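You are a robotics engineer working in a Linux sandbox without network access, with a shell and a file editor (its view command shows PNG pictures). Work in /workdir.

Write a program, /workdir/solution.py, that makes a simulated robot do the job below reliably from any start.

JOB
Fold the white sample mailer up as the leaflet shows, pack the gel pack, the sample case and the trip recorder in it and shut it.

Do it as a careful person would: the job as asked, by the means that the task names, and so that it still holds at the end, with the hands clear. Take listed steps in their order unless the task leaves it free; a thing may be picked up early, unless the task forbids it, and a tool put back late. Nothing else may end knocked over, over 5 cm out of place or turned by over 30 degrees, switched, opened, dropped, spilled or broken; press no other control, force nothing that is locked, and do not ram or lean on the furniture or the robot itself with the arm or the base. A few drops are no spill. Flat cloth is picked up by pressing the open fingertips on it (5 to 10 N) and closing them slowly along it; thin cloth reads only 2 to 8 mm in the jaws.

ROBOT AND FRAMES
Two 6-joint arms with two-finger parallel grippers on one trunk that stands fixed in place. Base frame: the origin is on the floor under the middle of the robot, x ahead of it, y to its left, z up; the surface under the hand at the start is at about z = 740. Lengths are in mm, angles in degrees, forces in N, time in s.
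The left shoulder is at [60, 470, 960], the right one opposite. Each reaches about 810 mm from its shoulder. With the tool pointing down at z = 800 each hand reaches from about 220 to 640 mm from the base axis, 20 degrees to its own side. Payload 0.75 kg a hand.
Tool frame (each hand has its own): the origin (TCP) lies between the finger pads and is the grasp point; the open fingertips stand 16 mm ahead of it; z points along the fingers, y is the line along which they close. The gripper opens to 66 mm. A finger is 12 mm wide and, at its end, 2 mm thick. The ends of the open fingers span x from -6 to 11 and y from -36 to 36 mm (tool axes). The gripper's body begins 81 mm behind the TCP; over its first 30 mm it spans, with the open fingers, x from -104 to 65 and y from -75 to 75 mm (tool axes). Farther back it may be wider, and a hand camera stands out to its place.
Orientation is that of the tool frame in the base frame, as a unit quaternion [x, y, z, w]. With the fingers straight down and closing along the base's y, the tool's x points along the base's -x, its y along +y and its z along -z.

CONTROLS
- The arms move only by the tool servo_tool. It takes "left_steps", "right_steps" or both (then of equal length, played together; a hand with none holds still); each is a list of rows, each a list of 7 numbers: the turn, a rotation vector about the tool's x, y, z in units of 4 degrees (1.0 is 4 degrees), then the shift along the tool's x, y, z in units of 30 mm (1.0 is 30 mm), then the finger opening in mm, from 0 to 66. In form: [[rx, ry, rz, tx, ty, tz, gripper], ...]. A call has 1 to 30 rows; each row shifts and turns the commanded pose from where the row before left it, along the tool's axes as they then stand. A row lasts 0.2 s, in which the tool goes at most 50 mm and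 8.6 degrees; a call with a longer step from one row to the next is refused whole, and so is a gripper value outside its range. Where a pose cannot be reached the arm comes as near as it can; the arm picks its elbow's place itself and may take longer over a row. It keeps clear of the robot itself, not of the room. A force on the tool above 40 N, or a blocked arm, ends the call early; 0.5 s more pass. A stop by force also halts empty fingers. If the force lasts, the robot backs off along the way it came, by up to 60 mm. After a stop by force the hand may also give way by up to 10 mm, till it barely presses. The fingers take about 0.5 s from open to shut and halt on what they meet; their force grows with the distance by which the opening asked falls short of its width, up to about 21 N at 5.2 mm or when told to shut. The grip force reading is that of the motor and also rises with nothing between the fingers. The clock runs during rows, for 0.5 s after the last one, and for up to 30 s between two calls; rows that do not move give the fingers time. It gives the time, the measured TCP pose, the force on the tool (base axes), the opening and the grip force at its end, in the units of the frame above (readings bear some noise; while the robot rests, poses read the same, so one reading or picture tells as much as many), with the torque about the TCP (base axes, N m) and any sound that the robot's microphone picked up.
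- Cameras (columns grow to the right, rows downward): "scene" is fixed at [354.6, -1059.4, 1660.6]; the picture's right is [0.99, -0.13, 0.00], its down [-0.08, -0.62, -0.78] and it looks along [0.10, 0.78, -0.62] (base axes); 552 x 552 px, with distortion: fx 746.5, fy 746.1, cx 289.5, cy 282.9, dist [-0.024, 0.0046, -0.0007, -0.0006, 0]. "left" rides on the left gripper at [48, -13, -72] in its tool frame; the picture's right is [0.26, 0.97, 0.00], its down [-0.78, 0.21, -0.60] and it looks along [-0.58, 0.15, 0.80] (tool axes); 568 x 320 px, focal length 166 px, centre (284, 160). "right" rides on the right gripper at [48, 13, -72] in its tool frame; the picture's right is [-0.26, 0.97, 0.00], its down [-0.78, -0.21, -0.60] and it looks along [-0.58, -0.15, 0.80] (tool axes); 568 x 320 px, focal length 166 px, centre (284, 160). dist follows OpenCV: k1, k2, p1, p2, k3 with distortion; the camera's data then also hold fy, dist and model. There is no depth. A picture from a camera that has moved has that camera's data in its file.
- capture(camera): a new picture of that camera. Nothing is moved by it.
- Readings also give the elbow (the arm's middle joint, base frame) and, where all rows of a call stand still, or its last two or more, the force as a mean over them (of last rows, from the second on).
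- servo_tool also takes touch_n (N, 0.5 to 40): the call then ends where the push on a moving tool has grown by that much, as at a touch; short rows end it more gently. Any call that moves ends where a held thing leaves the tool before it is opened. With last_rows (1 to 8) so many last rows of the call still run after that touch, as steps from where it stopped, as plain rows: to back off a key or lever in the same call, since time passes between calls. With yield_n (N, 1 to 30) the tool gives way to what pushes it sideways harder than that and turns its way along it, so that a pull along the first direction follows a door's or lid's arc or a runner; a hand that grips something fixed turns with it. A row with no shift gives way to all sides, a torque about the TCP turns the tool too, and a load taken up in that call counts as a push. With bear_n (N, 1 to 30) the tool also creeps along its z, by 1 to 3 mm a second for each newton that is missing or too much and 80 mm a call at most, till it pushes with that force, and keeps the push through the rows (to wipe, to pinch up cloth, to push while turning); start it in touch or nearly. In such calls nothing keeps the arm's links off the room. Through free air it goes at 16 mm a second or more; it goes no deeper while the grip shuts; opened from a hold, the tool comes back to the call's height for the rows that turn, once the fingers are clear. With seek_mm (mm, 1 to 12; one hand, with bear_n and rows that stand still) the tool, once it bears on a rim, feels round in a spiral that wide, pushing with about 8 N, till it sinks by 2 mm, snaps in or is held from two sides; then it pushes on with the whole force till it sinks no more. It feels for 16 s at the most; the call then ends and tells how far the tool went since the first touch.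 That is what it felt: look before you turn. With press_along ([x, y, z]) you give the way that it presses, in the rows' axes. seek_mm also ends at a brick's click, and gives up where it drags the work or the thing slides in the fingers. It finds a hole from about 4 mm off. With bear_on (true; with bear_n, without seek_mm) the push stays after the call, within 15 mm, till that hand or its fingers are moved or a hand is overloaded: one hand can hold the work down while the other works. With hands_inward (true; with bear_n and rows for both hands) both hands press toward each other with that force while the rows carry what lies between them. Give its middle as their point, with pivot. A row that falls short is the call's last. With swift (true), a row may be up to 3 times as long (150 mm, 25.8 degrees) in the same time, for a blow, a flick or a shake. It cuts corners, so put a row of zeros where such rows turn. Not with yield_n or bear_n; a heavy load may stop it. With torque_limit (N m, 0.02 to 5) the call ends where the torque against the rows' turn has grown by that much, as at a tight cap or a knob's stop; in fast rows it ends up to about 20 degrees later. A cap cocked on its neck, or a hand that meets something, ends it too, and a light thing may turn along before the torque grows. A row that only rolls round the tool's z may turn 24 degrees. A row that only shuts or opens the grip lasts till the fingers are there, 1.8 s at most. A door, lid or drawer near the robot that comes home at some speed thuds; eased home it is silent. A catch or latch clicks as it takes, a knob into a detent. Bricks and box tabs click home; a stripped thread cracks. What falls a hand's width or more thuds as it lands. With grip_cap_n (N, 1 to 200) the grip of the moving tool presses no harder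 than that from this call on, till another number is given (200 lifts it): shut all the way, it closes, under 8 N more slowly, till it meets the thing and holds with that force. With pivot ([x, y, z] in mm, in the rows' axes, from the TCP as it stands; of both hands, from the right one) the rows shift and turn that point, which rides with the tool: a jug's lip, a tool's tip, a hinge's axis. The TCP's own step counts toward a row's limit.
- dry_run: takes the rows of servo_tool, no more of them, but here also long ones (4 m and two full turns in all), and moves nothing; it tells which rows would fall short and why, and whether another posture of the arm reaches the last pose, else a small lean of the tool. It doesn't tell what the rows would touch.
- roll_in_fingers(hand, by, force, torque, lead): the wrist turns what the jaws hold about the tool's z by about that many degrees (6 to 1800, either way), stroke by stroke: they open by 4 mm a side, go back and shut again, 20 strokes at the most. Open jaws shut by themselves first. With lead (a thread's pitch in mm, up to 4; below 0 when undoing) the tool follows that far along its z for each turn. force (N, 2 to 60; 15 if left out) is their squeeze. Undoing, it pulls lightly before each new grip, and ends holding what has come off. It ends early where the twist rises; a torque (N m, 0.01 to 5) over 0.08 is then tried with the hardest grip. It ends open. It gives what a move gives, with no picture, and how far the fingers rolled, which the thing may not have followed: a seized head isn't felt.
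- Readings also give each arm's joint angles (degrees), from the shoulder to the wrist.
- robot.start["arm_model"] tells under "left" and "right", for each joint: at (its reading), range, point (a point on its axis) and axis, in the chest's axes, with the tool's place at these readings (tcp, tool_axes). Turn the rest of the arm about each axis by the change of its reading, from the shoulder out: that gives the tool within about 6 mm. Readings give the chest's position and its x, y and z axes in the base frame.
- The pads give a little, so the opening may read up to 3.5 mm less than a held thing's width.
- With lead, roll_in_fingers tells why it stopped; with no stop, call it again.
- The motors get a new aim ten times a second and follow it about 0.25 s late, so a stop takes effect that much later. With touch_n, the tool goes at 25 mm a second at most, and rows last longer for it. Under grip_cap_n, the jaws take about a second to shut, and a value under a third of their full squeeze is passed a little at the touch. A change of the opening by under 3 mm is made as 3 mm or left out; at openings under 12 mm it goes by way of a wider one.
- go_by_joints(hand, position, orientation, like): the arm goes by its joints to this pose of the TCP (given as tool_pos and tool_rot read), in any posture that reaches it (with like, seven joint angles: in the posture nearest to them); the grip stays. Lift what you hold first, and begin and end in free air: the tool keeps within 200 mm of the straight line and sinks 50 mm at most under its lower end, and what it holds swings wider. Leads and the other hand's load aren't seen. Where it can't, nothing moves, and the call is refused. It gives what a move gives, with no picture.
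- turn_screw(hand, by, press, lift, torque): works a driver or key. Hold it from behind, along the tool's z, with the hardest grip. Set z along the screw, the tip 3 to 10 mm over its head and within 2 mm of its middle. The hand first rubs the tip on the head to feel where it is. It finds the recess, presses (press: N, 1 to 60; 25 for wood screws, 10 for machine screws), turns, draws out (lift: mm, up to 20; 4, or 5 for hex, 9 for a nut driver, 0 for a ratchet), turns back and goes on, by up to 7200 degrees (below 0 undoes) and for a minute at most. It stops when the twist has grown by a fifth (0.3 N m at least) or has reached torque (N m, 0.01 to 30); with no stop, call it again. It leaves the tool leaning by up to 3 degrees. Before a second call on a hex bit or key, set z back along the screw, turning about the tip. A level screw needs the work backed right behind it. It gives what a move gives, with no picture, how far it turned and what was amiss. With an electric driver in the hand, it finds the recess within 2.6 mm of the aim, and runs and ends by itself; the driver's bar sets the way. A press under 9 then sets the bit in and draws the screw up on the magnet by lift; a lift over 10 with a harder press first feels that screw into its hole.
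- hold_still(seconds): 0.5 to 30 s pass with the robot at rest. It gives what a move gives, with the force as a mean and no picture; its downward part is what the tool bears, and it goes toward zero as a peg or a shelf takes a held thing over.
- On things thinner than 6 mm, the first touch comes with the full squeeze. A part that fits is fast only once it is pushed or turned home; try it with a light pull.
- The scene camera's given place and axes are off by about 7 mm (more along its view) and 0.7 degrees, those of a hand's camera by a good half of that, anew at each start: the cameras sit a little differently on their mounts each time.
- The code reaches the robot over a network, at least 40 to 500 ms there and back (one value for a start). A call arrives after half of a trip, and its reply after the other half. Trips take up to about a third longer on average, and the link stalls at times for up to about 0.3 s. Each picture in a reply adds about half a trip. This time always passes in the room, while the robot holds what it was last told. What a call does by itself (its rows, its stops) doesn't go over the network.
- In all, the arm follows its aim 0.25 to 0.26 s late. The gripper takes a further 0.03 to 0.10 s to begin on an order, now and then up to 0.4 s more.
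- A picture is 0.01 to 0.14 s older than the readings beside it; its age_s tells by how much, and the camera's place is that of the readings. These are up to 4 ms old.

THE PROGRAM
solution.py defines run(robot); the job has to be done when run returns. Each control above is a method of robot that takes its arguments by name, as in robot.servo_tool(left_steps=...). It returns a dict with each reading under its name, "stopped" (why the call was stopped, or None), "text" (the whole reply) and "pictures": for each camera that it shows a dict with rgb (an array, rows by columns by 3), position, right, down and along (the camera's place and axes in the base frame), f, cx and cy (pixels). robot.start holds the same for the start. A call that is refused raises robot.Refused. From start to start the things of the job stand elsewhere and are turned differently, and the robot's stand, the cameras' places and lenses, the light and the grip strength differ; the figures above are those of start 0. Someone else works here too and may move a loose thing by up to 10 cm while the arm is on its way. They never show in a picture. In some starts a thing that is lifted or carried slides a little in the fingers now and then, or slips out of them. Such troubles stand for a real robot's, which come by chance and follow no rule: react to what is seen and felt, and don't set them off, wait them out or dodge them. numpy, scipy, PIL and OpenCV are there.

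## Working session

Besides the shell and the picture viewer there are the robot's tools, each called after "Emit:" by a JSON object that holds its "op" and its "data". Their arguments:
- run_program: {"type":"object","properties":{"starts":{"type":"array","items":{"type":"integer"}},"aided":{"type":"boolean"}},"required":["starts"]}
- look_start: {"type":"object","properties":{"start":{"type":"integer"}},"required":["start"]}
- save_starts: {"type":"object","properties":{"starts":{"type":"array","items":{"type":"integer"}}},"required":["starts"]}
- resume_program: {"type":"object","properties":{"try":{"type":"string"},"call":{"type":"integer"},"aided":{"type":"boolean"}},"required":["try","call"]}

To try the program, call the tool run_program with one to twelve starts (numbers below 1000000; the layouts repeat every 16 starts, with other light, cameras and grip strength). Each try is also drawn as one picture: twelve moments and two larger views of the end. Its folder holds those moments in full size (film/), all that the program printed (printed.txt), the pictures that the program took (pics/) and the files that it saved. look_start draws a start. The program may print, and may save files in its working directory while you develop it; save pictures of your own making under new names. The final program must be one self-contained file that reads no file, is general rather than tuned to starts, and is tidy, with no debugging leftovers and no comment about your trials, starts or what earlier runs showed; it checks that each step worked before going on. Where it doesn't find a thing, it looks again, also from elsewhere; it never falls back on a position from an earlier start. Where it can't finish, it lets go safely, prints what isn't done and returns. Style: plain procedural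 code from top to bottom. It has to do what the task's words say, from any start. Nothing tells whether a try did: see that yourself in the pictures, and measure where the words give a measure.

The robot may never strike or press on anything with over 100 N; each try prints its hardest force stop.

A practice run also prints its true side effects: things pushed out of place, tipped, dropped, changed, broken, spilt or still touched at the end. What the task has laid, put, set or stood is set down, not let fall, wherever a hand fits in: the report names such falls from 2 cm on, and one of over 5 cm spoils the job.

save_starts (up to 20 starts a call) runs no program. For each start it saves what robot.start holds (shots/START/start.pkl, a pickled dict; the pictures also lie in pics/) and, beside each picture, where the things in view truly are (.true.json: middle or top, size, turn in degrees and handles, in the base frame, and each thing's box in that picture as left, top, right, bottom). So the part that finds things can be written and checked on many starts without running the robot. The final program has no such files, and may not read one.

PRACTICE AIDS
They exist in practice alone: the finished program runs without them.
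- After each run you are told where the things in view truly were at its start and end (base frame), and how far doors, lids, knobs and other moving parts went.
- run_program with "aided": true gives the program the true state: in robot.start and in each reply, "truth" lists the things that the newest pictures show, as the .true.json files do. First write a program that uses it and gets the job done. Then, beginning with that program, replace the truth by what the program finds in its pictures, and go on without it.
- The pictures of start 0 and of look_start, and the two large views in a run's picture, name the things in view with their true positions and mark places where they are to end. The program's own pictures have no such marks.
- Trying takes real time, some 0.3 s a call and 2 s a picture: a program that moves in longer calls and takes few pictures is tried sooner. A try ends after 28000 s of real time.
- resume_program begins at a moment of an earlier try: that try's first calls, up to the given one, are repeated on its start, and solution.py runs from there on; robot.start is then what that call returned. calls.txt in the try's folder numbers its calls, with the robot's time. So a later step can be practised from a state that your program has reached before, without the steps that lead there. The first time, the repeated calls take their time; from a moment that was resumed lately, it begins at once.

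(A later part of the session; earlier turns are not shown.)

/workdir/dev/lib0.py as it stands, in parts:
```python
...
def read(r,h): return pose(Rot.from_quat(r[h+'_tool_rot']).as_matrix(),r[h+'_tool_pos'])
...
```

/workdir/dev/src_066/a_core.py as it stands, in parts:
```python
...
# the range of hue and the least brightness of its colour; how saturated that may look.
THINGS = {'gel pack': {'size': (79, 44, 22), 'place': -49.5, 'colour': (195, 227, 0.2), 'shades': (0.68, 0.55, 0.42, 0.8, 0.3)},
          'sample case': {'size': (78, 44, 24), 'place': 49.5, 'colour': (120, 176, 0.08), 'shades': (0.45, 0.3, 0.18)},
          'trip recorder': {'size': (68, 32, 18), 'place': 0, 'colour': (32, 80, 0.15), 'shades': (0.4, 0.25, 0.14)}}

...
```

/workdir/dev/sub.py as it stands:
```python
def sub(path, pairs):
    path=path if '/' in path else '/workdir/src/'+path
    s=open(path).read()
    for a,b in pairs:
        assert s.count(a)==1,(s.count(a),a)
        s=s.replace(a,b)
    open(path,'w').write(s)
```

```bash
cd /workdir; cat src/z_dev.py; cat mk.sh final.sh dev/sub.py
```

```text
# ---- dev only
import pickle, time, glob, os
np.set_printoptions(precision=1,suppress=True,linewidth=200)
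LOG=[]; LAST={}; DBG=[]; TRUE={}; MOCK=False; CHEAT=False
def dbg(*a): DBG.append(' '.join(str(b) for b in a))
def say(*a): dbg(*a); print(*a)
class Spy:
    def __init__(s,robot,n=0): s.r=robot; s.n=n; s.start=robot.start; s.Refused=robot.Refused; s.tag=''; s.note(robot.start)
    def note(s,r):
        for t in r.get('truth') or []: TRUE[t['name']]=dict(t,n=s.n)
        if r.get('truth'): TRUE['_']=r['truth']
    def __getattr__(s,k):
        f=getattr(s.r,k)
        def g(**kw):
            s.n+=1; r=f(**kw); s.note(r)
            if r.get('stopped'): say(s.n,'STOP',r['stopped'][:90],who())
            odd=[x for x in (r.get('text') or '').split('\n') if x.strip() and x.split(':')[0] not in r and k!='capture']
            if odd and not r.get('stopped'): dbg(s.n,'TEXT',' / '.join(odd)[:300],who())
            if r.get('heard'): say(s.n,'HEARD',repr(r['heard']),who())
            if k=='capture':
                c=kw['camera']
                LOG.append(dict(cam=c,tag=who(),pic=r['pictures'][c],truth=r.get('truth'),angles=tangles(),B=trueB(),r={a:b for a,b in S['reply'].items() if a not in('pictures','truth')},n=s.n,S=state()))
            return r
        return g
def who():
    import inspect
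    names=[f.function for f in inspect.stack(0)]
    return '<'.join([n for n in names[:names.index('main') if 'main' in names else None] if n not in('who','g','play','drive','follow','work','braced','take','<lambda>','dsurvey','steps')][:3])
def state():
    import copy
    return copy.deepcopy({k:v for k,v in S.items() if k not in('robot','reply')})
def savelog(): pickle.dump(LOG,open('log.pkl','wb')); open('dbg.txt','w').write('\n'.join(DBG)+'\n')
def snap(c): return S['robot'].capture(camera=c)['pictures'][c]
def mark(name):
    pickle.dump((S['robot'].n,state(),dict(TRUE)),open('mark_%s.pkl'%name,'wb')); dbg('MARK',name,S['robot'].n,'t=%d'%S['reply']['time_s']); MARKS.append('%s:%d'%(name,S['robot'].n))
MARKS=[]
def restore(robot,path):
    n,st,*t=pickle.load(open(path,'rb')); S.update(things={},clicks=0,room=700); S.update(st); TRUE.update(*t); S.update(robot=Spy(robot,n),reply=robot.start); [S[h].setdefault('taken',None) for h in HANDS]
SHORT={'left side':'sL','right side':'sR','left front ear':'feL','right front ear':'feR','left back ear':'beL','right back ear':'beR','front wall':'front','wall top':'top','inner wall':'inner','back wall':'back','lid':'lid','left lid wing':'wL','right lid wing':'wR','lid flap':'flap'}
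LONG={v:k.replace('lid wing','wing').replace('lid flap','flap') for k,v in SHORT.items()}
def tangles(): return {SHORT[n[20:]]:t['now'] for n,t in TRUE.items() if 'now' in t}
def tbox():
    t=TRUE.get('white sample mailer')
    return t and (t['centre'],t['yaw'],t['tilt'])
def trueB():
    T={t['name'][20:]:t for t in TRUE.get('_',[]) if t['name'].startswith('white')}
    m=TRUE.get('white sample mailer')
    if m is None: return None
    a=np.radians(m['yaw']); B=pose(turn(EZ,m['yaw']),[*m['centre'][:2],740])
    piv={'back wall':(0,56.6),'front wall':(0,-56.6),'left side':(-91.5,0),'right side':(91.5,0)}; A=tangles()
    if abs(A.get('lid',9))+abs(A.get('back',9))<3: piv['lid flap']=(0,202.7); piv['lid']=(0,99.7);piv['left lid wing']=(-87,151.4);piv['right lid wing']=(87,151.4)
    A=[piv[k] for k in piv if k in T]; Bq=[T[k]['pivot'][:2] for k in piv if k in T]
    if len(A)>1:
        A=np.array(A,float);Bq=np.array(Bq,float); a0=A-A.mean(0); b0=Bq-Bq.mean(0)
        num=(a0[:,0]*b0[:,1]-a0[:,1]*b0[:,0]).sum()+8000*np.sin(a); den=(a0*b0).sum()+8000*np.cos(a); a=np.arctan2(num,den)
        B[:3,:3]=turn(EZ,np.degrees(a)); B[:2,3]=Bq.mean(0)-B[:2,:2]@A.mean(0)
    return B
def sh(h,on=(0,0,16),tag='',B=None):
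    B=mailer() if B is None else B; r=S['reply']; I=inverse(B)
    on=np.array(on,float); f=lambda v:' '.join('%.1f'%a for a in v); t=tbox(); A=tangles()
    ch={k:v for k,v in A.items() if abs(v-LAST.get(k,0))>0.9}; LAST.update(ch)
    dbg(S['robot'].n,tag,h[0],'w',f(apply(I@aim(h),on)),'| at',f(apply(I,where(h,on))),'| F',' '.join('%d'%a for a in I[:3,:3]@np.array(r[h+'_wrist_force'])),'g%.1f'%r[h+'_grip_force'],'|',t and '%d %d %d t%d'%(*t[0][:2],t[1],t[2]),' '.join('%s=%.1f'%kv for kv in ch.items()))
def cheat():
    B=trueB(); believe('mailer',[*B[:2,3],heading(B[:3,0])],[1,1,0.5])
    for k,v in tangles().items(): believe(LONG[k],v,2 if abs(v)>2 else .1)
def errors():
    B=trueB()
    if B is None: return 'est %s %s'%(S['x'][AT['mailer']],{k:round(angle_of(n)) for k,n in LONG.items() if abs(angle_of(n))>2})
    d=difference(B,mailer())
    return 'err %.1f %.1f %.1f '%(d[0],d[1],d[5])+' '.join('%s %d/%d'%(k,angle_of(LONG[k]),v) for k,v in tangles().items() if abs(angle_of(LONG[k])-v)>2.5)
_survey=survey; _locate=locate; _spot=spot_thing
def survey(hand,*panels,**kw):
    n=len(LOG)
    try: _survey(hand,*panels,**kw)
    finally:
        for l in LOG[n:]: l['panels']=panels
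        dbg(S['robot'].n,'survey',hand[0],*panels,errors())
def locate(view,far=(),panels=(),least=0.3):
    ok=_locate(view,far,panels,least)
    if not ok or far or 'calibrate' in who(): dbg(S['robot'].n,'locate',view['camera'],far,ok,view['res'],errors())
    return ok
def spot_thing(view,name):
    P=_spot(view,name); t=TRUE.get(name)
    dbg(S['robot'].n,'spot',view['camera'],name,'q%.2f'%view['res'],None if P is None else (P[:2,3],round(heading(P[:3,0]))),t and (t['centre'],t['yaw']+90,t['tilt']))
    return P
STEPS=[('cal',calibrate),('clear',clear_table),('sides',fold_sides),('ears',fold_ears),('flap',fold_wings_and_flap),('rolled',fold_front),('open',lambda:attempt(raise_back,'left')),
       ('gel',lambda:attempt(pack,'gel pack')),('sample',lambda:attempt(pack,'sample case')),('trip',lambda:attempt(pack,'trip recorder')),('shut',lambda:attempt(shut,'left'))]
full=run
def steps(after=None,last='shut'):
    names=[n for n,_ in STEPS]
    for n,f in STEPS[names.index(after)+1 if after else 0:names.index(last)+1]:
        f(); mark(n)
def run(robot):
    try: main(robot)
    except Exception as e:
        import traceback; say('EXC',repr(e),[(f.name,f.lineno) for f in traceback.extract_tb(e.__traceback__)][2:])
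    finally: savelog(); print(*MARKS)
#!/bin/bash
cd /workdir; cat src/a_core.py src/b_vision.py src/c_steps.py src/z_dev.py src/e.py > solution.py; python3 -c "compile(open('solution.py').read(),'s','exec')"
#!/bin/bash
# builds the clean program from src (drops the dev-only lines)
cd /workdir; cat src/a_core.py src/b_vision.py src/c_steps.py | grep -v '#D$' > solution.py
python3 -c "compile(open('solution.py').read(),'s','exec')" && ! grep -nE 'dbg|\bsh\(|mark\(|TRUE|truth' solution.py
def sub(path, pairs):
    path=path if '/' in path else '/workdir/src/'+path
    s=open(path).read()
    for a,b in pairs:
        assert s.count(a)==1,(s.count(a),a)
        s=s.replace(a,b)
    open(path,'w').write(s)
```

```bash
cd /workdir; ls runs | tail -20; cat runs/067_start7/dbg.txt runs/067_start7/printed.txt | cut -c1-220; echo; cat runs/068_start7/dbg.txt runs/068_start7/printed.txt | cut -c1-220; cat dev/t31.py
```

```text
061_start6
061_start7
062_start4
063_start4
064_start0
065_start0
066_start10
066_start11
066_start12
066_start13
066_start14
066_start15
066_start19
066_start21
066_start22
066_start7
066_start8
066_start9
067_start7
068_start7
481 spot right trip recorder q1.00 (array([ 480.5, -444.5]), 88) ([480.0, -441.0, 749.0], 90.0, 0)
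483 survey r err 3.4 -4.5 0.1 beR 82/86 lid 5/2 flap 59/50 sL 85/89 beL 82/86
485 spot right trip recorder q0.99 (array([ 480.6, -446.4]), 90) ([480.0, -441.0, 749.0], 90.0, 0)
486 down r w -0.0 0.0 7.0 | at 0.5 1.1 6.4 | F -1 3 1 g0.0 | 424 -44 0 t0 wR=95.5 beR=86.1 lid=2.5 back=46.7 flap=50.2 sR=89.3 feL=89.5 sL=89.6 wL=94.1 beL=86.0 feR=89.6 front=89.3 top=92.0 inner=87.0
487 picked 30.8 r w -0.0 0.0 7.0 | at 0.6 1.5 6.7 | F 0 7 0 g32.9 | 424 -44 0 t0 
in hand [ 1.4  0.  -4.8  0.  -1.8  0. ] [0.6, 0.9, 0.93, 0.93] 0
508 spot right trip recorder q1.00 (array([429.5, -38.4]), 90) ([426.0, -36.0, 752.0], 270.0, 0)
MARK trip 509 t=1418
axes [[0.0, 1.0, 0.03], [1.0, -0.0, 0.0], [-0.0, 0.03, -1.0]]
30 gap 30.8 [ 1.1 10.8 38.9] gel  [-46  12  14] t0 samp [48  5 15] t0 trip [ 3  7 40] t2
20 gap 30.8 [-0.3 10.  28.3] gel  [-46  12  14] t0 samp [48  5 15] t0 trip [ 2  6 29] t1
14 gap 30.8 [ 0.2  9.2 21.8] gel  [-46  12  14] t0 samp [48  5 15] t0 trip [ 2  6 23] t1
8 gap 30.8 [-0.2  9.1 15. ] gel  [-46  12  14] t0 samp [48  5 15] t0 trip [ 2  6 16] t1
4 gap 30.8 [ 0.6 10.8 11.7] gel  [-46  12  14] t0 samp [48  5 15] t0 trip [ 3  7 13] t1
0 gap 30.8 [ 1.4 11.5 11.9] gel  [-46  12  14] t0 samp [49  5 15] t0 trip [ 3  8 13] t1
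put gap 30.8 [ 1.2 11.4 11.4] gel  [-46  12  14] t0 samp [49  5 15] t0 trip [ 3  8 12] t1
open gap 36.8 [ 2.1 12.9 12.6] gel  [-46  12  14] t0 samp [65  7 15] t0 trip [ 3  8 12] t0
open gap 36.8 [ 1.5 12.5 11.5] gel  [-46  12  14] t0 samp [65  7 15] t0 trip [ 3  8 12] t0
5 gap 36.8 [-0.5  9.2 10.1] gel  [-47  12  14] t0 samp [65  7 15] t0 trip [ 3  8 12] t0
15 gap 36.8 [-0.7  9.  17.5] gel  [-47  12  14] t0 samp [65  7 15] t0 trip [ 3  8 12] t0
30 gap 36.8 [-0.5  8.8 31.9] gel  [-47  12  14] t0 samp [65  7 15] t0 trip [ 3  8 12] t0
50 gap 36.8 [-0.6  8.1 50.7] gel  [-47  12  14] t0 samp [65  7 15] t0 trip [ 3  8 12] t0
70 gap 36.8 [-0.8  8.1 71.7] gel  [-47  12  14] t0 samp [65  7 15] t0 trip [ 3  8 12] t0
trip:509

481 spot right trip recorder q0.95 (array([ 481.1, -444.4]), -88) ([480.0, -441.0, 749.0], 90.0, 0)
483 survey r err 3.3 -4.8 -0.1 beR 82/86 lid 5/2 flap 59/50 sL 85/89 beL 82/86
485 spot right trip recorder q0.99 (array([ 482.1, -443.6]), 90) ([480.0, -441.0, 749.0], 90.0, 0)
486 down r w 0.0 -0.0 7.0 | at -1.9 -0.9 6.8 | F 0 0 0 g0.0 | 424 -44 0 t0 wR=95.5 beR=86.1 lid=2.5 back=46.7 flap=50.2 sR=89.3 feL=89.5 sL=89.6 wL=94.1 beL=86.0 feR=89.6 front=89.3 top=92.0 inner=87.0
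487 picked 30.8 r w 0.0 -0.0 7.0 | at -1.8 -0.7 6.9 | F 0 -4 0 g33.0 | 424 -44 0 t0 
in hand [ 3.9  0.  -5.4 -0.  -0.7 -0. ] [0.6, 0.83, 0.82, 0.82] 1
499 spot right trip recorder q1.00 (array([427.9, -37.5]), 88) ([425.0, -35.0, 752.0], 88.0, 0)
MARK trip 500 t=1406
put gap 30.8 g32.7 [ 1.1 13.3 11.5] gel  [-46  12  14] t0 samp [49  5 15] t0 trip [ 3  8 12] t0
open gap 31.1 g20.3 [ 1.8 14.1 11.7] gel  [-46  12  14] t0 samp [49  5 15] t0 trip [ 4  9 12] t0
open gap 31.1 g31.5 [ 2.2 15.1 11.2] gel  [-46  12  14] t0 samp [64  6 15] t0 trip [ 4 10 12] t0
open gap 33.8 g0.1 [ 2.2 15.1 11.2] gel  [-46  12  14] t0 samp [64  6 15] t0 trip [ 4 10 12] t0
up gap 33.8 g0.0 [ 0.3 12.  70.8] gel  [-46  12  14] t0 samp [64  6 15] t0 trip [ 2  9 12] t0
trip:500
exec(open('dev/ld.py').read())
for k in (7,9,13,19,11):
    print('==',k); last=None
    for l in logof(66,k):
        T={t['name']:t for t in l['truth'] or []}
        if l['n']<380 or l['B'] is None: continue
        row={}
        for n in THINGS:
            if n in T:
                p=apply(inverse(l['B']),T[n]['centre'])
                if abs(p[0])<95 and abs(p[1])<60: row[n[:4]]=(round(p[0]),round(p[1]),round(wrap(T[n]['yaw']-heading(l['B'][:3,0]),180)))
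        if row and row!=last: print(l['n'],l['tag'][:28],row)
        last=row or last
        if 'set_straight' in l['tag'] and row: break
```

```bash
cd /workdir; cat src/b_vision.py
```

```text
# ---------------------------------------------------------------- pictures

def take(camera):
    return view_of(camera, listen(S['robot'].capture(camera=camera))['pictures'][camera])


def view_of(camera, picture):
    """A picture with what is needed to measure in it."""
    view = dict(picture, camera=camera)
    red = picture['rgb'][:, :, 0].astype(np.float32)
    view['light'] = np.log(cv2.GaussianBlur(red, (0, 0), 0.7) + 25)
    dark = (picture['rgb'].mean(2) < 0.25 * np.percentile(picture['rgb'].mean(2), 88)).astype(np.uint8)
    if camera in HANDS:
        tool = given_pose(picture) @ inverse(S[camera]['mount'])
        view['q'] = backward(camera, tool, read_joints(camera))[0]
        dark *= about_hands(view)
    dark = cv2.morphologyEx(dark, cv2.MORPH_OPEN, np.ones((5, 5), np.uint8))
    view['robot'] = cv2.dilate(dark, np.ones((7, 7), np.uint8)).astype(np.float32)
    return view


def about_hands(view):
    """The part of a picture in which a hand may show."""
    rows, columns = np.indices(view['light'].shape, np.float32)
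    rays = np.dstack([columns - view['cx'], rows - view['cy'], np.full_like(rows, view['f'])])
    rays /= np.linalg.norm(rays, axis=2, keepdims=True)
    near = np.zeros(rows.shape, bool)
    for hand in HANDS:
        half = S['reply'][hand + '_finger_gap'] / 2
        balls = [(4, s * (half + 1 + 0.25 * d), 12 - d, 11 + 0.55 * d) for s in (1, -1) for d in (0, 8, 18, 30, 45, 60)]
        if hand == view['camera']:
            T = inverse(S[hand]['mount'] @ twist(S['x'][AT[hand, 'camera']]))
            balls += [(-30, y, -60, 50) for y in (-70, 0, 70)]
        else:
            T = inverse(camera_pose(view)) @ where(hand)
            balls += [(0, 0, -90, 90), (-80, 0, -120, 60), (0, 0, -180, 70)]
        for *centre, radius in balls:
            centre = apply(T, centre).astype(np.float32)
            near |= rays @ centre > np.sqrt(max(centre @ centre - radius ** 2, 0))
    return near


def camera_pose(view, x=None):
    x, camera = S['x'] if x is None else x, view['camera']
    if camera == 'scene':
        return given_pose(view) @ twist(x[AT['scene']])
    return true_pose(camera, view['q'], x) @ S[camera]['mount'] @ twist(x[AT[camera, 'camera']])


def project(view, points):
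    """Pixels of points given in the camera's frame."""
    depth = np.maximum(points[..., 2], 1e-3)
    a, b = points[..., 0] / depth, points[..., 1] / depth
    if 'dist' in view:
        k1, k2, p1, p2, k3 = view['dist']
        r = np.minimum(a * a + b * b, 2)
        a, b = a * k + 2 * p1 * a * b + p2 * (r + 2 * a * a), b * k + p1 * (r + 2 * b * b) + 2 * p2 * a * b
    return np.stack([view['f'] * a + view['cx'], view.get('fy', view['f']) * b + view['cy']], -1)


def under_pixel(view, pixel, height):
    """The point at that height over the table which a pixel shows, and its depth."""
    camera = camera_pose(view)
    ray = camera[:3, :3] @ [*(pixel - [view['cx'], view['cy']]) / view['f'], 1]
    depth = (TABLE + height - camera[2, 3]) / min(ray[2], -1e-6)
    return camera[:3, 3] + depth * ray, depth


def sample(image, pixels, outside=None):
    pixels = np.clip(pixels, -9999, 9999).astype(np.float32)
    border = cv2.BORDER_REPLICATE if outside is None else cv2.BORDER_CONSTANT
    return cv2.remap(image, pixels[..., 0], pixels[..., 1], cv2.INTER_LINEAR, borderMode=border,
                     borderValue=outside or 0)


def across(view, points, along, outward):
    """Pixels of edge points, and unit vectors along and outward across the edge there."""
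    pixels = project(view, points)
    t = project(view, points + 0.5 * along) - pixels
    t /= np.linalg.norm(t, axis=1, keepdims=True) + 1e-9
    n = t[:, ::-1] * [1, -1]
    n *= np.where(((project(view, points + 0.5 * outward) - pixels) * n).sum(1) < 0, -1, 1)[:, None]
    return pixels, t, n


def steps_across(view, pixels, t, n, offsets):
    """How much the light falls going outward, at each offset across each edge point."""
    spots = pixels[:, None] + offsets[..., None] * n[:, None]
    fall = 0
    for along in (-1, 0, 1):
        inner, outer = (np.exp(sample(view['light'], spots + along * t[:, None] + s * n[:, None])) for s in (-1, 1))
        fall = fall + (inner - outer) / 3
    return fall / np.exp(sample(view['light'], spots)).max(1, keepdims=True), spots


def best_offsets(score, offsets, reach):
    """The strongest near peak of each row of scores: its offset and its height."""
    peak = np.zeros_like(score, bool)
    peak[:, 1:-1] = (score[:, 1:-1] >= score[:, :-2]) & (score[:, 1:-1] > score[:, 2:])
    merit = np.minimum(score, 0.25) * np.exp(-0.5 * (offsets / (0.8 * reach)) ** 2) + 0.1 * score
    k, i = np.clip(np.argmax(np.where(peak, merit, -1), 1), 1, len(offsets) - 2), np.arange(len(score))
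    a, b, c = score[i, k - 1], score[i, k], score[i, k + 1]
    return offsets[k] + 0.25 * np.clip((a - c) / np.minimum(a - 2 * b + c, -1e-6), -1, 1), b * peak[i, k]


def refine(x, keys, misfit, scale, noise):
    """Steps from x toward the estimate that agrees best with the pixel misfits and with what is known."""
    at = np.concatenate([AT[key] for key in keys])
    r = misfit(x)
    J = np.zeros((len(r), len(x)))
    for i in at:
        J[:, i] = (misfit(x + 0.01 * (np.arange(len(x)) == i)) - r) / 0.01
    known, start = np.linalg.inv(S['P']), x
    for _ in range(4):
        now = r + J @ (x - start)
        weight = 1 / (1 + (now / scale) ** 2) ** 2 / noise ** 2
        P = np.linalg.inv(known + J.T @ (J * weight[:, None]))
        x = x - P @ (J.T @ (weight * now) + known @ (x - S['x']))
    return x, (P + P.T) / 2


# ---------------------------------------------------------------- the fingers in the hand's picture

def finger_edges():
    """Points on the outline of the open fingers' ends, with the way along and the way out."""
    rows = []
    for s in (1, -1):
        rows += [([x, 33 * s, 16], EX, EZ) for x in np.linspace(1, 7, 8)]
        for x, back, out in ((9.1, [0.19, 0.46 * s, -1], EX), (-1.1, [-0.32, 0.08 * s, -1], -EX)):
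            rows += [(np.add([x, 33 * s, 16], np.multiply(k, back)), back, out) for k in np.linspace(3, 18, 8)]
    return np.array(rows).transpose(1, 0, 2)


def find_fingers(view):
    """Learns from the open fingers' outline how the camera sits on the hand."""
    hand, at = view['camera'], AT[view['camera'], 'camera']
    points, along, outward = finger_edges()

    def seen_from(x):
        return inverse(S[hand]['mount'] @ twist(x[at]))

    x = S['x'].copy()
    T = seen_from(x)
    n = across(view, apply(T, points), along @ T[:3, :3].T, outward @ T[:3, :3].T)[2]
    shifts = np.stack(np.meshgrid(np.arange(-14, 15.), np.arange(-14, 15.), np.arange(-24, 25., 2)), -1).reshape(-1, 3)
    pixels = project(view, apply(T, points) - shifts[:, None])
    rise = sample(view['light'], pixels + 1.5 * n) - sample(view['light'], pixels - 1.5 * n)
    x[at[:3]] += shifts[np.argmax(np.minimum(rise, 0.6).sum(1))]
    for reach in (3, 2):
        T = seen_from(x)
        pixels, t, n = across(view, apply(T, points), along @ T[:3, :3].T, outward @ T[:3, :3].T)
        offsets = np.arange(-reach, reach + 0.1, 0.5)
        offset, strength = best_offsets(-steps_across(view, pixels, t, n, offsets[None])[0], offsets, reach)
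        found, good = pixels + offset[:, None] * n, strength > 0.15

        def misfit(x):
            return ((project(view, apply(seen_from(x), points)) - found) * n).sum(1)[good]

        x, P = refine(x, [(hand, 'camera')], misfit, 0.4 * reach, 0.8)
    if np.sum(np.abs(misfit(x)) < 0.8) < 0.7 * len(points):
        return False
    S.update(x=x, P=P)
    return True


# ---------------------------------------------------------------- the mailer in a picture

def inside(points, outline):
    a = np.array(outline, float)
    b = np.roll(a, -1, 0)
    x, y = points[:, :1], points[:, 1:2]
    crossing = (b[:, 0] - a[:, 0]) * (y - a[:, 1]) / (b[:, 1] - a[:, 1] + 1e-12) + a[:, 0]
    return (((a[:, 1] > y) != (b[:, 1] > y)) & (x < crossing)).sum(1) % 2 == 1


def edge_table():
    """Points along the blank's edges: panel, place, way along, way out, and what lies next to it."""
    rows = []
    for index, (name, (parent, _, _, outline)) in enumerate(PANELS.items()):
        for loop in [outline] + ([SLOT, mirrored(SLOT)] if name == 'floor' else []):
            for a, b in zip(np.array(loop, float), np.roll(loop, -1, 0)):
                length = np.linalg.norm(b - a)
                along = (b - a) / length
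                out = along[::-1] * [1, -1]
                for s in np.arange(2 + length % 4 / 2, length - 1.9, 4):
                    p = a + s * along
                    near = [[n for n in PANELS if inside((p + d * out)[None], PANELS[n][3])[0]] for d in (1, 3, 5)]
                    crease = loop is outline and near[0]
                    if not crease or near[0] == [parent]:
                        rows.append([index, *p, CARD / 2, *along, 0, *out, 0, bool(crease), any(near)])
    rows = np.array(rows)
    return {'panel': rows[:, 0].astype(int), 'point': rows[:, 1:4], 'along': rows[:, 4:7], 'out': rows[:, 7:10],
            'crease': rows[:, 10] > 0, 'narrow': rows[:, 11] > 0}


EDGES = edge_table()


def edge_frames(view, x):
    """For each panel, what carries its points on the flat blank into the camera's frame."""
    seen = inverse(camera_pose(view, x)) @ mailer(x)
    return np.array([seen @ T for T in panel_poses(x).values()])


def carried(frames, vectors, shift=1):
    return np.einsum('nij,nj->ni', frames[:, :3, :3], vectors) + shift * frames[:, :3, 3]


def hidden(frames, points, panel):
    """Which points, given in the camera's frame, lie behind another panel."""
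    behind = np.zeros(len(points), bool)
    for index, (T, (_, _, _, outline)) in enumerate(zip(frames, PANELS.values())):
        eye, local = inverse(T)[:3, 3], apply(inverse(T), points)
        face = CARD * (eye[2] > CARD / 2)
        share = (face - eye[2]) / (local[:, 2] - eye[2] + 1e-9)
        hit = eye + share[:, None] * (local - eye)
        behind |= (panel != index) & (share > 0) & (np.abs(local[:, 2] - face) > 0.5) & (share < 1) & inside(hit, outline)
    return behind


def family(panels):
    """Which edge points belong to these panels or to those that hang on them."""
    names = list(panels)
    for name in CREASES:
        names += [name] * (PANELS[name][0] in names)
    return np.isin(EDGES['panel'], [list(PANELS).index(name) for name in names])


def edges_in(view, x, chosen):
    """The chosen edge points that the estimate x lets the camera see, and how they lie in its frame and its picture."""
    edges = {key: column[chosen] for key, column in EDGES.items()}
    frames, panel = edge_frames(view, x), edges['panel']
    own = frames[panel]
    lying = np.array([T[2, 2] > 0.97 and abs(apply(T, [*PANELS[n][1], 0])[2]) < 4 for n, T in panel_poses(x).items()])
    bent = np.array([False] + [abs(x[AT[n][0]]) > 35 for n in CREASES])
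    facing = np.sign(-(carried(own, edges['point']) * own[:, :3, 2]).sum(1))
    local = edges['point'] + np.outer(facing, EZ) * CARD / 2
    points = carried(own, local)
    pixels, t, n = across(view, points, carried(own, edges['along'], 0), carried(own, edges['out'], 0))
    thickness = ((project(view, points - CARD * facing[:, None] * own[:, :3, 2]) - pixels) * n).sum(1)
    edges.update(lying=lying[panel], local=local, point=points, pixel=pixels, t=t, n=n, thickness=thickness)
    seen = (points[:, 2] > 25) & (bent[panel] | ~edges['crease']) & ~hidden(frames, points, panel)
    return {key: column[seen] for key, column in edges.items()}


def match_edges(view, x, reach, chosen):
    """Looks for the chosen edge points within reach pixels of where x puts them.

    Returns the pixel misfits of the ones that it finds, as a function of the
    estimate, and how clear each of those is that should be in view.
    """
    edges = edges_in(view, x, chosen & ~(EDGES['narrow'] & (reach > 5)))
    pixels, t, n, lying = (edges[key] for key in ('pixel', 't', 'n', 'lying'))
    if len(pixels) == 0:
        return None, np.zeros(0)
    offsets = np.arange(-reach - 0.5, reach + 0.6, 0.5)
    fall, spots = steps_across(view, pixels, t, n, offsets[None])
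    rim = steps_across(view, pixels, t, n, offsets + np.maximum(edges['thickness'], 0)[:, None])[0]
    score = np.where(lying[:, None], fall, (np.abs(fall) + np.abs(rim)) * 0.7)
    score[sample(view['robot'], spots, 1) > 0.3] = 0
    offset, strength = best_offsets(score, offsets, reach)
    shown = sample(view['robot'], pixels[None], 1)[0] < 0.3
    good = shown & (strength > 0.04)
    found = pixels + offset[:, None] * n
    view['dbg'] = (shown, good, pixels)  #D

    def misfit(x):
        at = project(view, carried(edge_frames(view, x)[edges['panel'][good]], edges['local'][good]))
        return ((at - found[good]) * n[good]).sum(1) * np.where(lying[good], 1, 0.5)

    return misfit, strength[shown]


def track(view, x, reaches, without=()):
    """Fits the estimate to the mailer's edges. Returns it, and for each edge point in view how clearly it fits."""
    camera = view['camera']
    keys = ['mailer'] + [n for n in CREASES if S['P'][AT[n][0], AT[n][0]] > 0.05 and n not in without]
    keys += ['scene'] if camera == 'scene' else [(camera, part) for part in ('joints', 'stand', 'camera', 'rest')]
    for reach in reaches:
        misfit, strength = match_edges(view, x, reach, ~family(without))
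        if np.sum(strength > 0.04) < 20:
            return x, S['P'], np.zeros(20)
        x, P = refine(x, keys, misfit, 0.25 * reach, 0.5 * reach)
    fits = np.zeros(len(strength))
    fits[strength > 0.04] = np.abs(misfit(x)) < 0.8
    return x, P, fits * np.clip(strength / 0.25, 0, 1)


def measure_angle(view, x, panel, unsure):
    """The angle of a panel at which its edges show best, or None; the unsure panels that hang on it are left out."""
    chosen = family([panel]) & ~family([name for name in unsure if PANELS[name][0] == panel]) & ~EDGES['crease']
    angles, scores = np.arange(-45 if 'ear' in panel else 0, 120, 2.5), []
    for angle in angles:
        trial = x.copy()
        trial[AT[panel]] = angle
        strength = match_edges(view, trial, 1, chosen)[1]
        scores.append(np.sum(np.minimum(strength, 0.3) - 0.08))
    view.setdefault('scan', {})[panel] = angles, np.array(scores)  #D
    best = np.argmax(np.convolve(scores, [0.5, 1, 0.5], 'same') - ((angles - x[AT[panel]]) / 60) ** 2)
    return angles[best] if scores[best] > 0.8 else None


def edge_maps(view):
    """For eight directions, where the light falls that way; and for eight more, where it changes either way."""
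    down, right = np.gradient(view['light'])
    falls = np.array([np.clip(-right * cos(a) - down * sin(a) - 0.4 * np.abs(down * cos(a) - right * sin(a)), 0, 0.05)
                      for a in range(0, 360, 45)], np.float32) * (1 - view['robot'])
    blur = 1.5 if view['camera'] == 'scene' else 2.5
    maps = [*falls, *(0.7 * (falls + np.roll(falls, 4, 0)))]
    return np.pad([cv2.GaussianBlur(m, (0, 0), blur) - 0.6 * cv2.GaussianBlur(m, (0, 0), 4 * blur) for m in maps],
                  ((0, 0), (1, 1), (1, 1)))


def search(view, far, swing, without):
    """Tries the mailer at all places within far mm and swing degrees of the estimate. Returns the best ones."""
    maps, chosen, x = edge_maps(view), ~family(without) & ~EDGES['narrow'], S['x'].copy()
    ticks = np.arange(-far, far + 1, 5.0)
    shifts = np.stack(np.meshgrid(ticks, ticks, [0]), -1).reshape(-1, 3)
    shifts = shifts[np.linalg.norm(shifts, axis=1) < 1.15 * far]
    moves, scores, places = (shifts @ camera_pose(view)[:3, :3]).astype(np.float32), [], []
    for yaw in x[AT['mailer'][2]] + np.arange(-swing, swing + 1, 4):
        x[AT['mailer'][2]] = yaw
        edges = {key: column[::3] for key, column in edges_in(view, x, chosen).items()}
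        way = np.round(heading(edges['n'].T) / 45).astype(int) % 8 + 8 * ~edges['lying']
        pixels = project(view, edges['point'].astype(np.float32) + moves[:, None]) + 1.5
        columns, rows = np.clip(pixels, 0, np.array(maps.shape[:0:-1]) - 1).astype(int).transpose(2, 0, 1)
        scores.append(maps[way, rows, columns].sum(1))
        places.append(x[AT['mailer']] + shifts)
    scores, places, best = np.concatenate(scores), np.vstack(places), []
    for _ in range(4):
        best.append(places[np.argmax(scores)])
        scores[np.abs(wrap(places - best[-1], np.array([9999, 9999, 360]))).max(1) < 14] = -np.inf
    return best


def locate(view, area=None, panels=(), least=0.3):
    """Finds the mailer in a view and learns from it, if its edges fit at least so clearly.

    It is looked for at the estimate and in the area of so many mm and degrees round that.
    The panels named may stand at any angle; the first of them has to show.
    """
    if view['camera'] in HANDS:
        believe((view['camera'], 'rest'), 0, SPREAD[AT[view['camera'], 'rest']])
    results = []
    for start in [S['x'][AT['mailer']]] + (search(view, *area, panels) if area else []):
        x = S['x'].copy()
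        x[AT['mailer']] = start
        results.append(track(view, x, (4, 3, 2, 2) if view['camera'] == 'scene' else (12, 8, 5, 3, 2, 2), panels))
    x, P, fits = max(results, key=lambda result: np.sum(result[2] - 0.25))
    view['res'] = [(round(float(r[2].mean()), 2), len(r[2])) for r in results]  #D
    if fits.mean() < least or np.mean(fits > 0) < 0.5 or np.sum(fits > 0) < 40:
        return False
    if panels:
        for panel in panels:
            angle = measure_angle(view, x, panel, panels)
            if angle is not None:
                x[AT[panel]] = angle
                believe(panel, angle, 4)
            elif panel == panels[0]:
                return False
        x, P, _ = track(view, x, (2, 2))
    S.update(x=x, P=P)
    return True


def table_map(view, image, middle, half, step, outside=None):
    """An image of the view redrawn as seen from above: x grows along the rows' index, y along the columns'."""
    ticks = np.arange(-half, half + 0.1, step)
    grid = np.stack(np.meshgrid(middle[0] + ticks, middle[1] + ticks, [TABLE], indexing='ij'), -1)[:, :, 0]
    points = apply(inverse(camera_pose(view)), grid)
    pixels = np.where(points[..., 2:] > 20, project(view, points), -9999)
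    return sample(image, pixels, outside), grid


def leaflet_foot(view):
    """How far ahead the table is free before the leaflet begins, or None if the view doesn't show it."""
    light, grid = table_map(view, view['light'], [720, 0], 120, 3)
    robot = table_map(view, view['robot'], [720, 0], 120, 3, outside=1)[0] > 0.1
    rise = np.clip(np.where(robot[4:] | robot[:-4], 0, light[4:] - light[:-4]), -0.25, 0.25)
    columns = np.arange(rise.shape[1])
    lines = [np.round(row + slope * (columns - columns.mean())).astype(int)
             for row in range(len(rise)) for slope in np.arange(-0.25, 0.26, 0.025)]
    lines = [rows for rows in lines if 0 <= rows.min() and rows.max() < len(rise)]
    scores = np.array([rise[rows, columns].mean() for rows in lines])
    view['res'] = scores.max()  #D
    if scores.max() < 0.1:
        return None
    return min(grid[rows.min() + 2, 0, 0] for rows, score in zip(lines, scores) if score > 0.7 * scores.max())


# ---------------------------------------------------------------- the things in a picture

WAYS = np.array([level(a)[:2] for a in range(0, 360, 3)])


def corners_of(name):
    """The corners of a thing's box, a little cut, in its own frame: x along it, z up from its foot."""
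    length, width, height = THINGS[name]['size']
    return np.array([(sx * (length / 2 - cut), sy * (width / 2 - 2 + cut), z)
                     for sx in (1, -1) for sy in (1, -1) for cut in (0, 2) for z in (1, height - 0.5)])


def patches(view, name, saturation):
    """The outlines of the patches that have the thing's colour, the largest first."""
    first, last, brightness = THINGS[name]['colour']
    hsv = cv2.cvtColor(cv2.GaussianBlur(view['rgb'].astype(np.float32) / 255, (0, 0), 0.6), cv2.COLOR_RGB2HSV)
    mask = cv2.inRange(hsv, (first, saturation, brightness), (last, 1, 1))
    mask = cv2.morphologyEx(mask, cv2.MORPH_OPEN, np.ones((3, 3), np.uint8))
    loops = cv2.findContours(mask, cv2.RETR_EXTERNAL, cv2.CHAIN_APPROX_NONE)[0]
    return [loop[:, 0] for loop in sorted(loops, key=cv2.contourArea, reverse=True) if len(loop) > 12]


def fit_thing(view, name, points, start, free):
    """Moves the thing from the pose start, along and about its free axes, till its outline runs round the points.

    Returns the pose and how well it agrees, from 0 to 1.
    """
    seen, corners = inverse(camera_pose(view)), corners_of(name)
    hull = cv2.convexHull(points.astype(np.float32))[:, 0]
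    rim = np.vstack([np.linspace(a, b, int(np.linalg.norm(b - a)) + 1, False) for a, b in zip(hull, np.roll(hull, -1, 0))])
    rim = rim[::len(rim) // 120 + 1]
    bare = sample(cv2.erode(1 - view['robot'], np.ones((3, 3)), borderValue=0), rim[None], 0)[0] > 0.7

    def moved(x):
        return start @ twist(np.eye(6)[free].T @ x, corners.mean(0))

    def misfit(x):
        outside = (rim @ WAYS.T - (project(view, apply(seen @ moved(x), corners)) @ WAYS.T).max(0)).max(1) + 0.5
        return np.r_[np.where(bare, outside, np.maximum(outside, 0)), x / 25]

    x = least_squares(misfit, np.zeros(3), loss='soft_l1', x_scale=5, max_nfev=40).x
    area = cv2.contourArea(cv2.convexHull(project(view, apply(seen @ moved(x), corners)).astype(np.float32)))
    close = np.abs(misfit(x)[:len(rim)]) < 1 + 0.025 * np.sqrt(area)
    filled = cv2.contourArea(hull) / area
    return moved(x), close.mean() * min(filled / 0.8, 1.1 / max(filled, 0.1), 1) * min(bare.mean() / 0.6, 1)


def spot_thing(view, name):
    """The thing's pose on the table, if the view shows it. Glare pales its colour, so paler shades are tried too."""
    found = [(None, 0.72)]
    for saturation in THINGS[name]['shades']:
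        loops, tried = patches(view, name, saturation), []
        for loop in loops[:12]:
            middle = loop.mean(0)
            (x, y, _), depth = under_pixel(view, middle, 15)
            near = [i for i, o in enumerate(loops) if np.linalg.norm(o.mean(0) - middle) < 75 * view['f'] / depth]
            if 170 < x < 820 and abs(y) < 560 and near not in tried:
                tried.append(near)
                found += [fit_thing(view, name, np.vstack([loops[i] for i in near]), pose(turn(EZ, yaw), [x, y, TABLE]), [0, 1, 5])
                          for yaw in (0, 60, 120)]
        if max(agreement for _, agreement in found) > 0.92:
            break
    view['res'] = max(q for _, q in found[1:] + [(0, 0)])  #D
    return max(found, key=lambda result: result[1])[0]
```

```bash
cd /workdir; sed -i 's/for k in (7,9,13,19,11):/for k in (7,8,9,10,11,12,13,14,15,19,21,22):/' dev/t31.py; cat dev/ld.py; timeout 500 python3 dev/t31.py 2>&1 | cut -c1-150; grep -h "MARK gel\|MARK open" runs/066_start7/dbg.txt; python3 - <<'E'
import json,glob
f=sorted(glob.glob('/workdir/shots/0/**/*.true.json',recursive=True)+glob.glob('/workdir/shots/0/*.true.json'))
print(f[:3])
d=json.load(open([x for x in f if 'scene' in x][0]))
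for t in (d if isinstance(d,list) else d.get('things',d)):
    if isinstance(t,dict) and not t['name'].startswith('white sample mailer '): print(t)
E
```

```text
for f in ('a_core','b_vision','c_steps','z_dev'): exec(compile(open(f'/workdir/src/{f}.py').read(),f,'exec'))
def fresh(k):
    class R: start=pickle.load(open(f'/workdir/shots/{k%16}/start.pkl','rb'))
    begin(R); return R.start
def rundir(n,k=None): return sorted(glob.glob('/workdir/runs/%03d_start%s'%(n,'*' if k is None else k)))[0]
def logof(n,k=None): return pickle.load(open(rundir(n,k)+'/log.pkl','rb'))
def enter(l):
    import copy
    S.update(copy.deepcopy(l['S'])); S['reply']=l['r']; return view_of(l['cam'],l['pic'])
def grid(ims,cols,name='/workdir/v/a.png'):
    ims=list(ims)
    while len(ims)%cols: ims.append(ims[0]*0)
    cv2.imwrite(name,np.vstack([np.hstack(ims[i:i+cols]) for i in range(0,len(ims),cols)]))
def bright(v,sc=1):
    im=(255*(v['rgb'][:,:,::-1]/255.)**0.8).astype(np.uint8)
    return cv2.resize(im,None,fx=sc,fy=sc,interpolation=cv2.INTER_CUBIC)
def overlay(v,sc=1,x=None,crop=None):
    x=S['x'] if x is None else x; im=bright(v,sc)
    mis,_=match_edges(v,x,2,~family([])); shown,good,px=v['dbg']; r=np.full(len(px),9.); 
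    if good.any(): r[good]=abs(mis(x))
    for u,s,e in zip(px,shown,r):
        if s: cv2.circle(im,tuple(int(a) for a in ((u+.5)*sc-.5)*4),int(2+1*sc),(0,200,0) if e<.8 else (0,0,255),-1,cv2.LINE_AA,2)
    return im
def label(im,t): cv2.putText(im,t,(4,14),0,.45,(0,255,255),1,cv2.LINE_AA); return im
== 7
452 grip_as_seen<pack<attempt {'gel ': (-45, 10, 1)}
457 pack<attempt<run {'gel ': (-44, 11, 2)}
465 pick<pack<attempt {'gel ': (-44, 12, 2)}
473 grip_as_seen<pack<attempt {'gel ': (-44, 11, 2), 'samp': (49, 5, -1)}
478 pack<attempt<run {'gel ': (-46, 12, 2), 'samp': (48, 5, -1)}
493 grip_as_seen<pack<attempt {'gel ': (-46, 12, 2), 'samp': (48, 5, -1), 'trip': (2, 6, 1)}
498 pack<attempt<run {'gel ': (-46, 12, 2), 'samp': (65, 7, 2), 'trip': (3, 8, 1)}
== 8
415 grip_as_seen<pack<attempt {'gel ': (-46, 4, -1)}
420 pack<attempt<run {'gel ': (-46, 7, -1)}
436 grip_as_seen<pack<attempt {'gel ': (-46, 7, -1), 'samp': (53, 0, 0)}
441 pack<attempt<run {'gel ': (-52, 7, -1), 'samp': (46, 4, 0)}
444 look_at<find_thing<pack {'gel ': (-52, 7, -1), 'samp': (46, 3, 0)}
454 pick<pack<attempt {'gel ': (-52, 7, -1), 'samp': (46, 4, 0)}
462 grip_as_seen<pack<attempt {'gel ': (-52, 7, -1), 'samp': (46, 4, 0), 'trip': (3, 9, 0)}
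467 pack<attempt<run {'gel ': (-52, 7, -1), 'samp': (60, 4, -2), 'trip': (0, 10, 0)}
== 9
411 grip_as_seen<pack<attempt {'gel ': (-48, 10, 0)}
416 pack<attempt<run {'gel ': (-48, 11, 1)}
422 survey<survey<pack {'gel ': (-47, 11, 1)}
424 pick<pack<attempt {'gel ': (-48, 11, 1)}
428 survey<survey<pack {'gel ': (-47, 11, 1)}
430 pick<pack<attempt {'gel ': (-48, 11, 1)}
438 grip_as_seen<pack<attempt {'gel ': (-48, 11, 1), 'samp': (52, 6, -1)}
443 pack<attempt<run {'gel ': (-50, 13, 0), 'samp': (48, 4, -2)}
448 look_at<find_thing<pack {'gel ': (-50, 13, 0), 'samp': (47, 4, -2)}
450 survey<survey<pack {'gel ': (-50, 13, 0), 'samp': (48, 4, -2)}
460 grip_as_seen<pack<attempt {'gel ': (-50, 13, 0), 'samp': (48, 4, -2), 'trip': (2, 7, -2)}
465 pack<attempt<run {'gel ': (-50, 13, -1), 'samp': (63, 5, 2), 'trip': (1, 8, -2)}
== 10
403 grip_as_seen<pack<attempt {'gel ': (-46, 5, -1)}
408 pack<attempt<run {'gel ': (-46, 10, -1)}
424 grip_as_seen<pack<attempt {'gel ': (-46, 10, -1), 'samp': (49, 0, 1)}
429 pack<attempt<run {'gel ': (-49, 11, -2), 'samp': (48, 1, -1)}
444 grip_as_seen<pack<attempt {'gel ': (-49, 11, -2), 'samp': (48, 1, -1), 'trip': (1, 6, -1)}
449 pack<attempt<run {'gel ': (-51, 11, -1), 'samp': (59, 2, -1), 'trip': (0, 8, -1)}
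== 11
419 grip_as_seen<pack<attempt {'gel ': (-46, 7, 0)}
424 pack<attempt<run {'gel ': (-46, 9, 0)}
440 grip_as_seen<pack<attempt {'gel ': (-46, 8, 0), 'samp': (50, 6, 0)}
445 pack<attempt<run {'gel ': (-47, 9, 1), 'samp': (51, 6, -1)}
460 grip_as_seen<pack<attempt {'gel ': (-47, 9, 1), 'samp': (51, 6, -1), 'trip': (1, 11, 1)}
465 pack<attempt<run {'gel ': (-49, 9, 1), 'samp': (54, 6, 0), 'trip': (2, 9, 2)}
== 12
433 grip_as_seen<pack<attempt {'gel ': (-46, 2, 0)}
438 pack<attempt<run {'gel ': (-46, 4, 1)}
454 grip_as_seen<pack<attempt {'gel ': (-46, 4, 1), 'samp': (48, 0, 0)}
459 pack<attempt<run {'gel ': (-48, 4, 1), 'samp': (49, 5, 0)}
474 grip_as_seen<pack<attempt {'gel ': (-48, 4, 1), 'samp': (49, 5, 0), 'trip': (1, 6, -1)}
479 pack<attempt<run {'gel ': (-51, 4, 0), 'samp': (65, 4, -5), 'trip': (2, 8, -1)}
== 13
425 grip_as_seen<pack<attempt {'gel ': (-47, 7, 1)}
430 pack<attempt<run {'gel ': (-48, 8, 1)}
446 grip_as_seen<pack<attempt {'gel ': (-48, 8, 1), 'samp': (50, 6, 0)}
451 pack<attempt<run {'gel ': (-51, 9, 0), 'samp': (47, 3, -1)}
466 grip_as_seen<pack<attempt {'gel ': (-51, 9, 0), 'samp': (47, 3, -1), 'trip': (2, 10, 0)}
471 pack<attempt<run {'gel ': (-51, 9, 0), 'samp': (64, 1, -6), 'trip': (0, 11, 0)}
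== 14
425 grip_as_seen<pack<attempt {'gel ': (-47, 1, 0)}
430 pack<attempt<run {'gel ': (-47, 7, 0)}
446 grip_as_seen<pack<attempt {'gel ': (-47, 7, 0), 'samp': (51, 3, -1)}
451 pack<attempt<run {'gel ': (-50, 7, 0), 'samp': (48, 4, -3)}
454 look_at<find_thing<pack {'gel ': (-50, 7, 0), 'samp': (48, 5, -3)}
466 grip_as_seen<pack<attempt {'gel ': (-50, 7, 0), 'samp': (48, 4, -3), 'trip': (0, 9, -1)}
471 pack<attempt<run {'gel ': (-50, 7, 0), 'samp': (60, 5, 0), 'trip': (1, 10, -1)}
== 15
421 grip_as_seen<pack<attempt {'gel ': (-49, 6, 1)}
426 pack<attempt<run {'gel ': (-47, 10, 2)}
434 pick<pack<attempt {'gel ': (-47, 9, 2)}
442 grip_as_seen<pack<attempt {'gel ': (-47, 9, 2), 'samp': (49, 5, 2)}
447 pack<attempt<run {'gel ': (-48, 9, 2), 'samp': (49, 4, 2)}
450 look_at<find_thing<pack {'gel ': (-48, 10, 2), 'samp': (49, 4, 2)}
454 pick<pack<attempt {'gel ': (-48, 9, 2), 'samp': (49, 4, 2)}
462 grip_as_seen<pack<attempt {'gel ': (-48, 10, 2), 'samp': (49, 4, 2), 'trip': (0, 7, 0)}
467 pack<attempt<run {'gel ': (-49, 10, 2), 'samp': (55, 3, -1), 'trip': (1, 11, 0)}
== 19
424 grip_as_seen<pack<attempt {'gel ': (-50, 7, 1)}
429 pack<attempt<run {'gel ': (-47, 12, 1)}
435 survey<survey<pack {'gel ': (-48, 12, 1)}
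437 pick<pack<attempt {'gel ': (-47, 12, 1)}
445 grip_as_seen<pack<attempt {'gel ': (-47, 12, 1), 'samp': (51, 4, 0)}
450 pack<attempt<run {'gel ': (-48, 12, 1), 'samp': (50, 4, 0)}
465 grip_as_seen<pack<attempt {'gel ': (-48, 12, 1), 'samp': (50, 4, 0), 'trip': (0, 6, 1)}
470 pack<attempt<run {'gel ': (-50, 12, 0), 'samp': (57, 4, -2), 'trip': (1, 8, 1)}
== 21
401 grip_as_seen<pack<attempt {'gel ': (-48, 4, 1)}
406 pack<attempt<run {'gel ': (-47, 6, 1)}
422 grip_as_seen<pack<attempt {'gel ': (-47, 6, 1), 'samp': (49, 5, 0)}
427 pack<attempt<run {'gel ': (-49, 6, 1), 'samp': (48, 3, 0)}
442 grip_as_seen<pack<attempt {'gel ': (-49, 6, 1), 'samp': (48, 3, 0), 'trip': (0, 9, 0)}
447 pack<attempt<run {'gel ': (-49, 6, 1), 'samp': (61, 2, -4), 'trip': (0, 10, 0)}
== 22
426 grip_as_seen<pack<attempt {'gel ': (-47, 3, -1)}
431 pack<attempt<run {'gel ': (-47, 7, -1)}
447 grip_as_seen<pack<attempt {'gel ': (-47, 7, -1), 'samp': (51, 0, 0)}
452 pack<attempt<run {'gel ': (-47, 7, -1), 'samp': (51, 4, -2)}
467 grip_as_seen<pack<attempt {'gel ': (-47, 7, -1), 'samp': (51, 4, -2), 'trip': (3, 8, 0)}
472 pack<attempt<run {'gel ': (-51, 7, 0), 'samp': (61, 5, -1), 'trip': (3, 6, -1)}
MARK open 437 t=1259
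MARK gel 458 t=1311
['/workdir/shots/0/pics/000_left.true.json', '/workdir/shots/0/pics/000_right.true.json', '/workdir/shots/0/pics/000_scene.true.json']
{'name': 'white sample mailer', 'centre': [473.0, -107.0, 741.0], 'size': [183.0, 113.0, 3.0], 'yaw': 6.0, 'tilt': 0, 'foot_top_z': [740.0, 743.0], 'box': [235, 328, 351, 389]}
{'name': 'gel pack', 'centre': [532.0, 362.0, 751.0], 'size': [44.0, 83.0, 22.0], 'yaw': 54.0, 'tilt': 0, 'foot_top_z': [740.0, 762.0], 'box': [270, 198, 308, 212]}
{'name': 'sample case', 'centre': [680.0, -339.0, 752.0], 'size': [44.0, 78.0, 24.0], 'yaw': 163.0, 'tilt': 0, 'foot_top_z': [740.0, 764.0], 'box': [428, 417, 459, 467]}
{'name': 'trip recorder', 'centre': [451.0, -367.0, 749.0], 'size': [32.0, 68.0, 18.0], 'yaw': -35.0, 'tilt': 0, 'foot_top_z': [740.0, 758.0], 'box': [281, 452, 318, 496]}
```

```bash
cd /workdir; python3 - <<'E'
exec(open('dev/sub.py').read())
sub('a_core.py',[("'place': -49.5,","'place': -51,"),("'place': 49.5,","'place': 6,"),("'place': 0,","'place': 53,")])
E
./final.sh; wc -l solution.py; cp solution.py dev/final_069.py
```

```text
1828 solution.py
```

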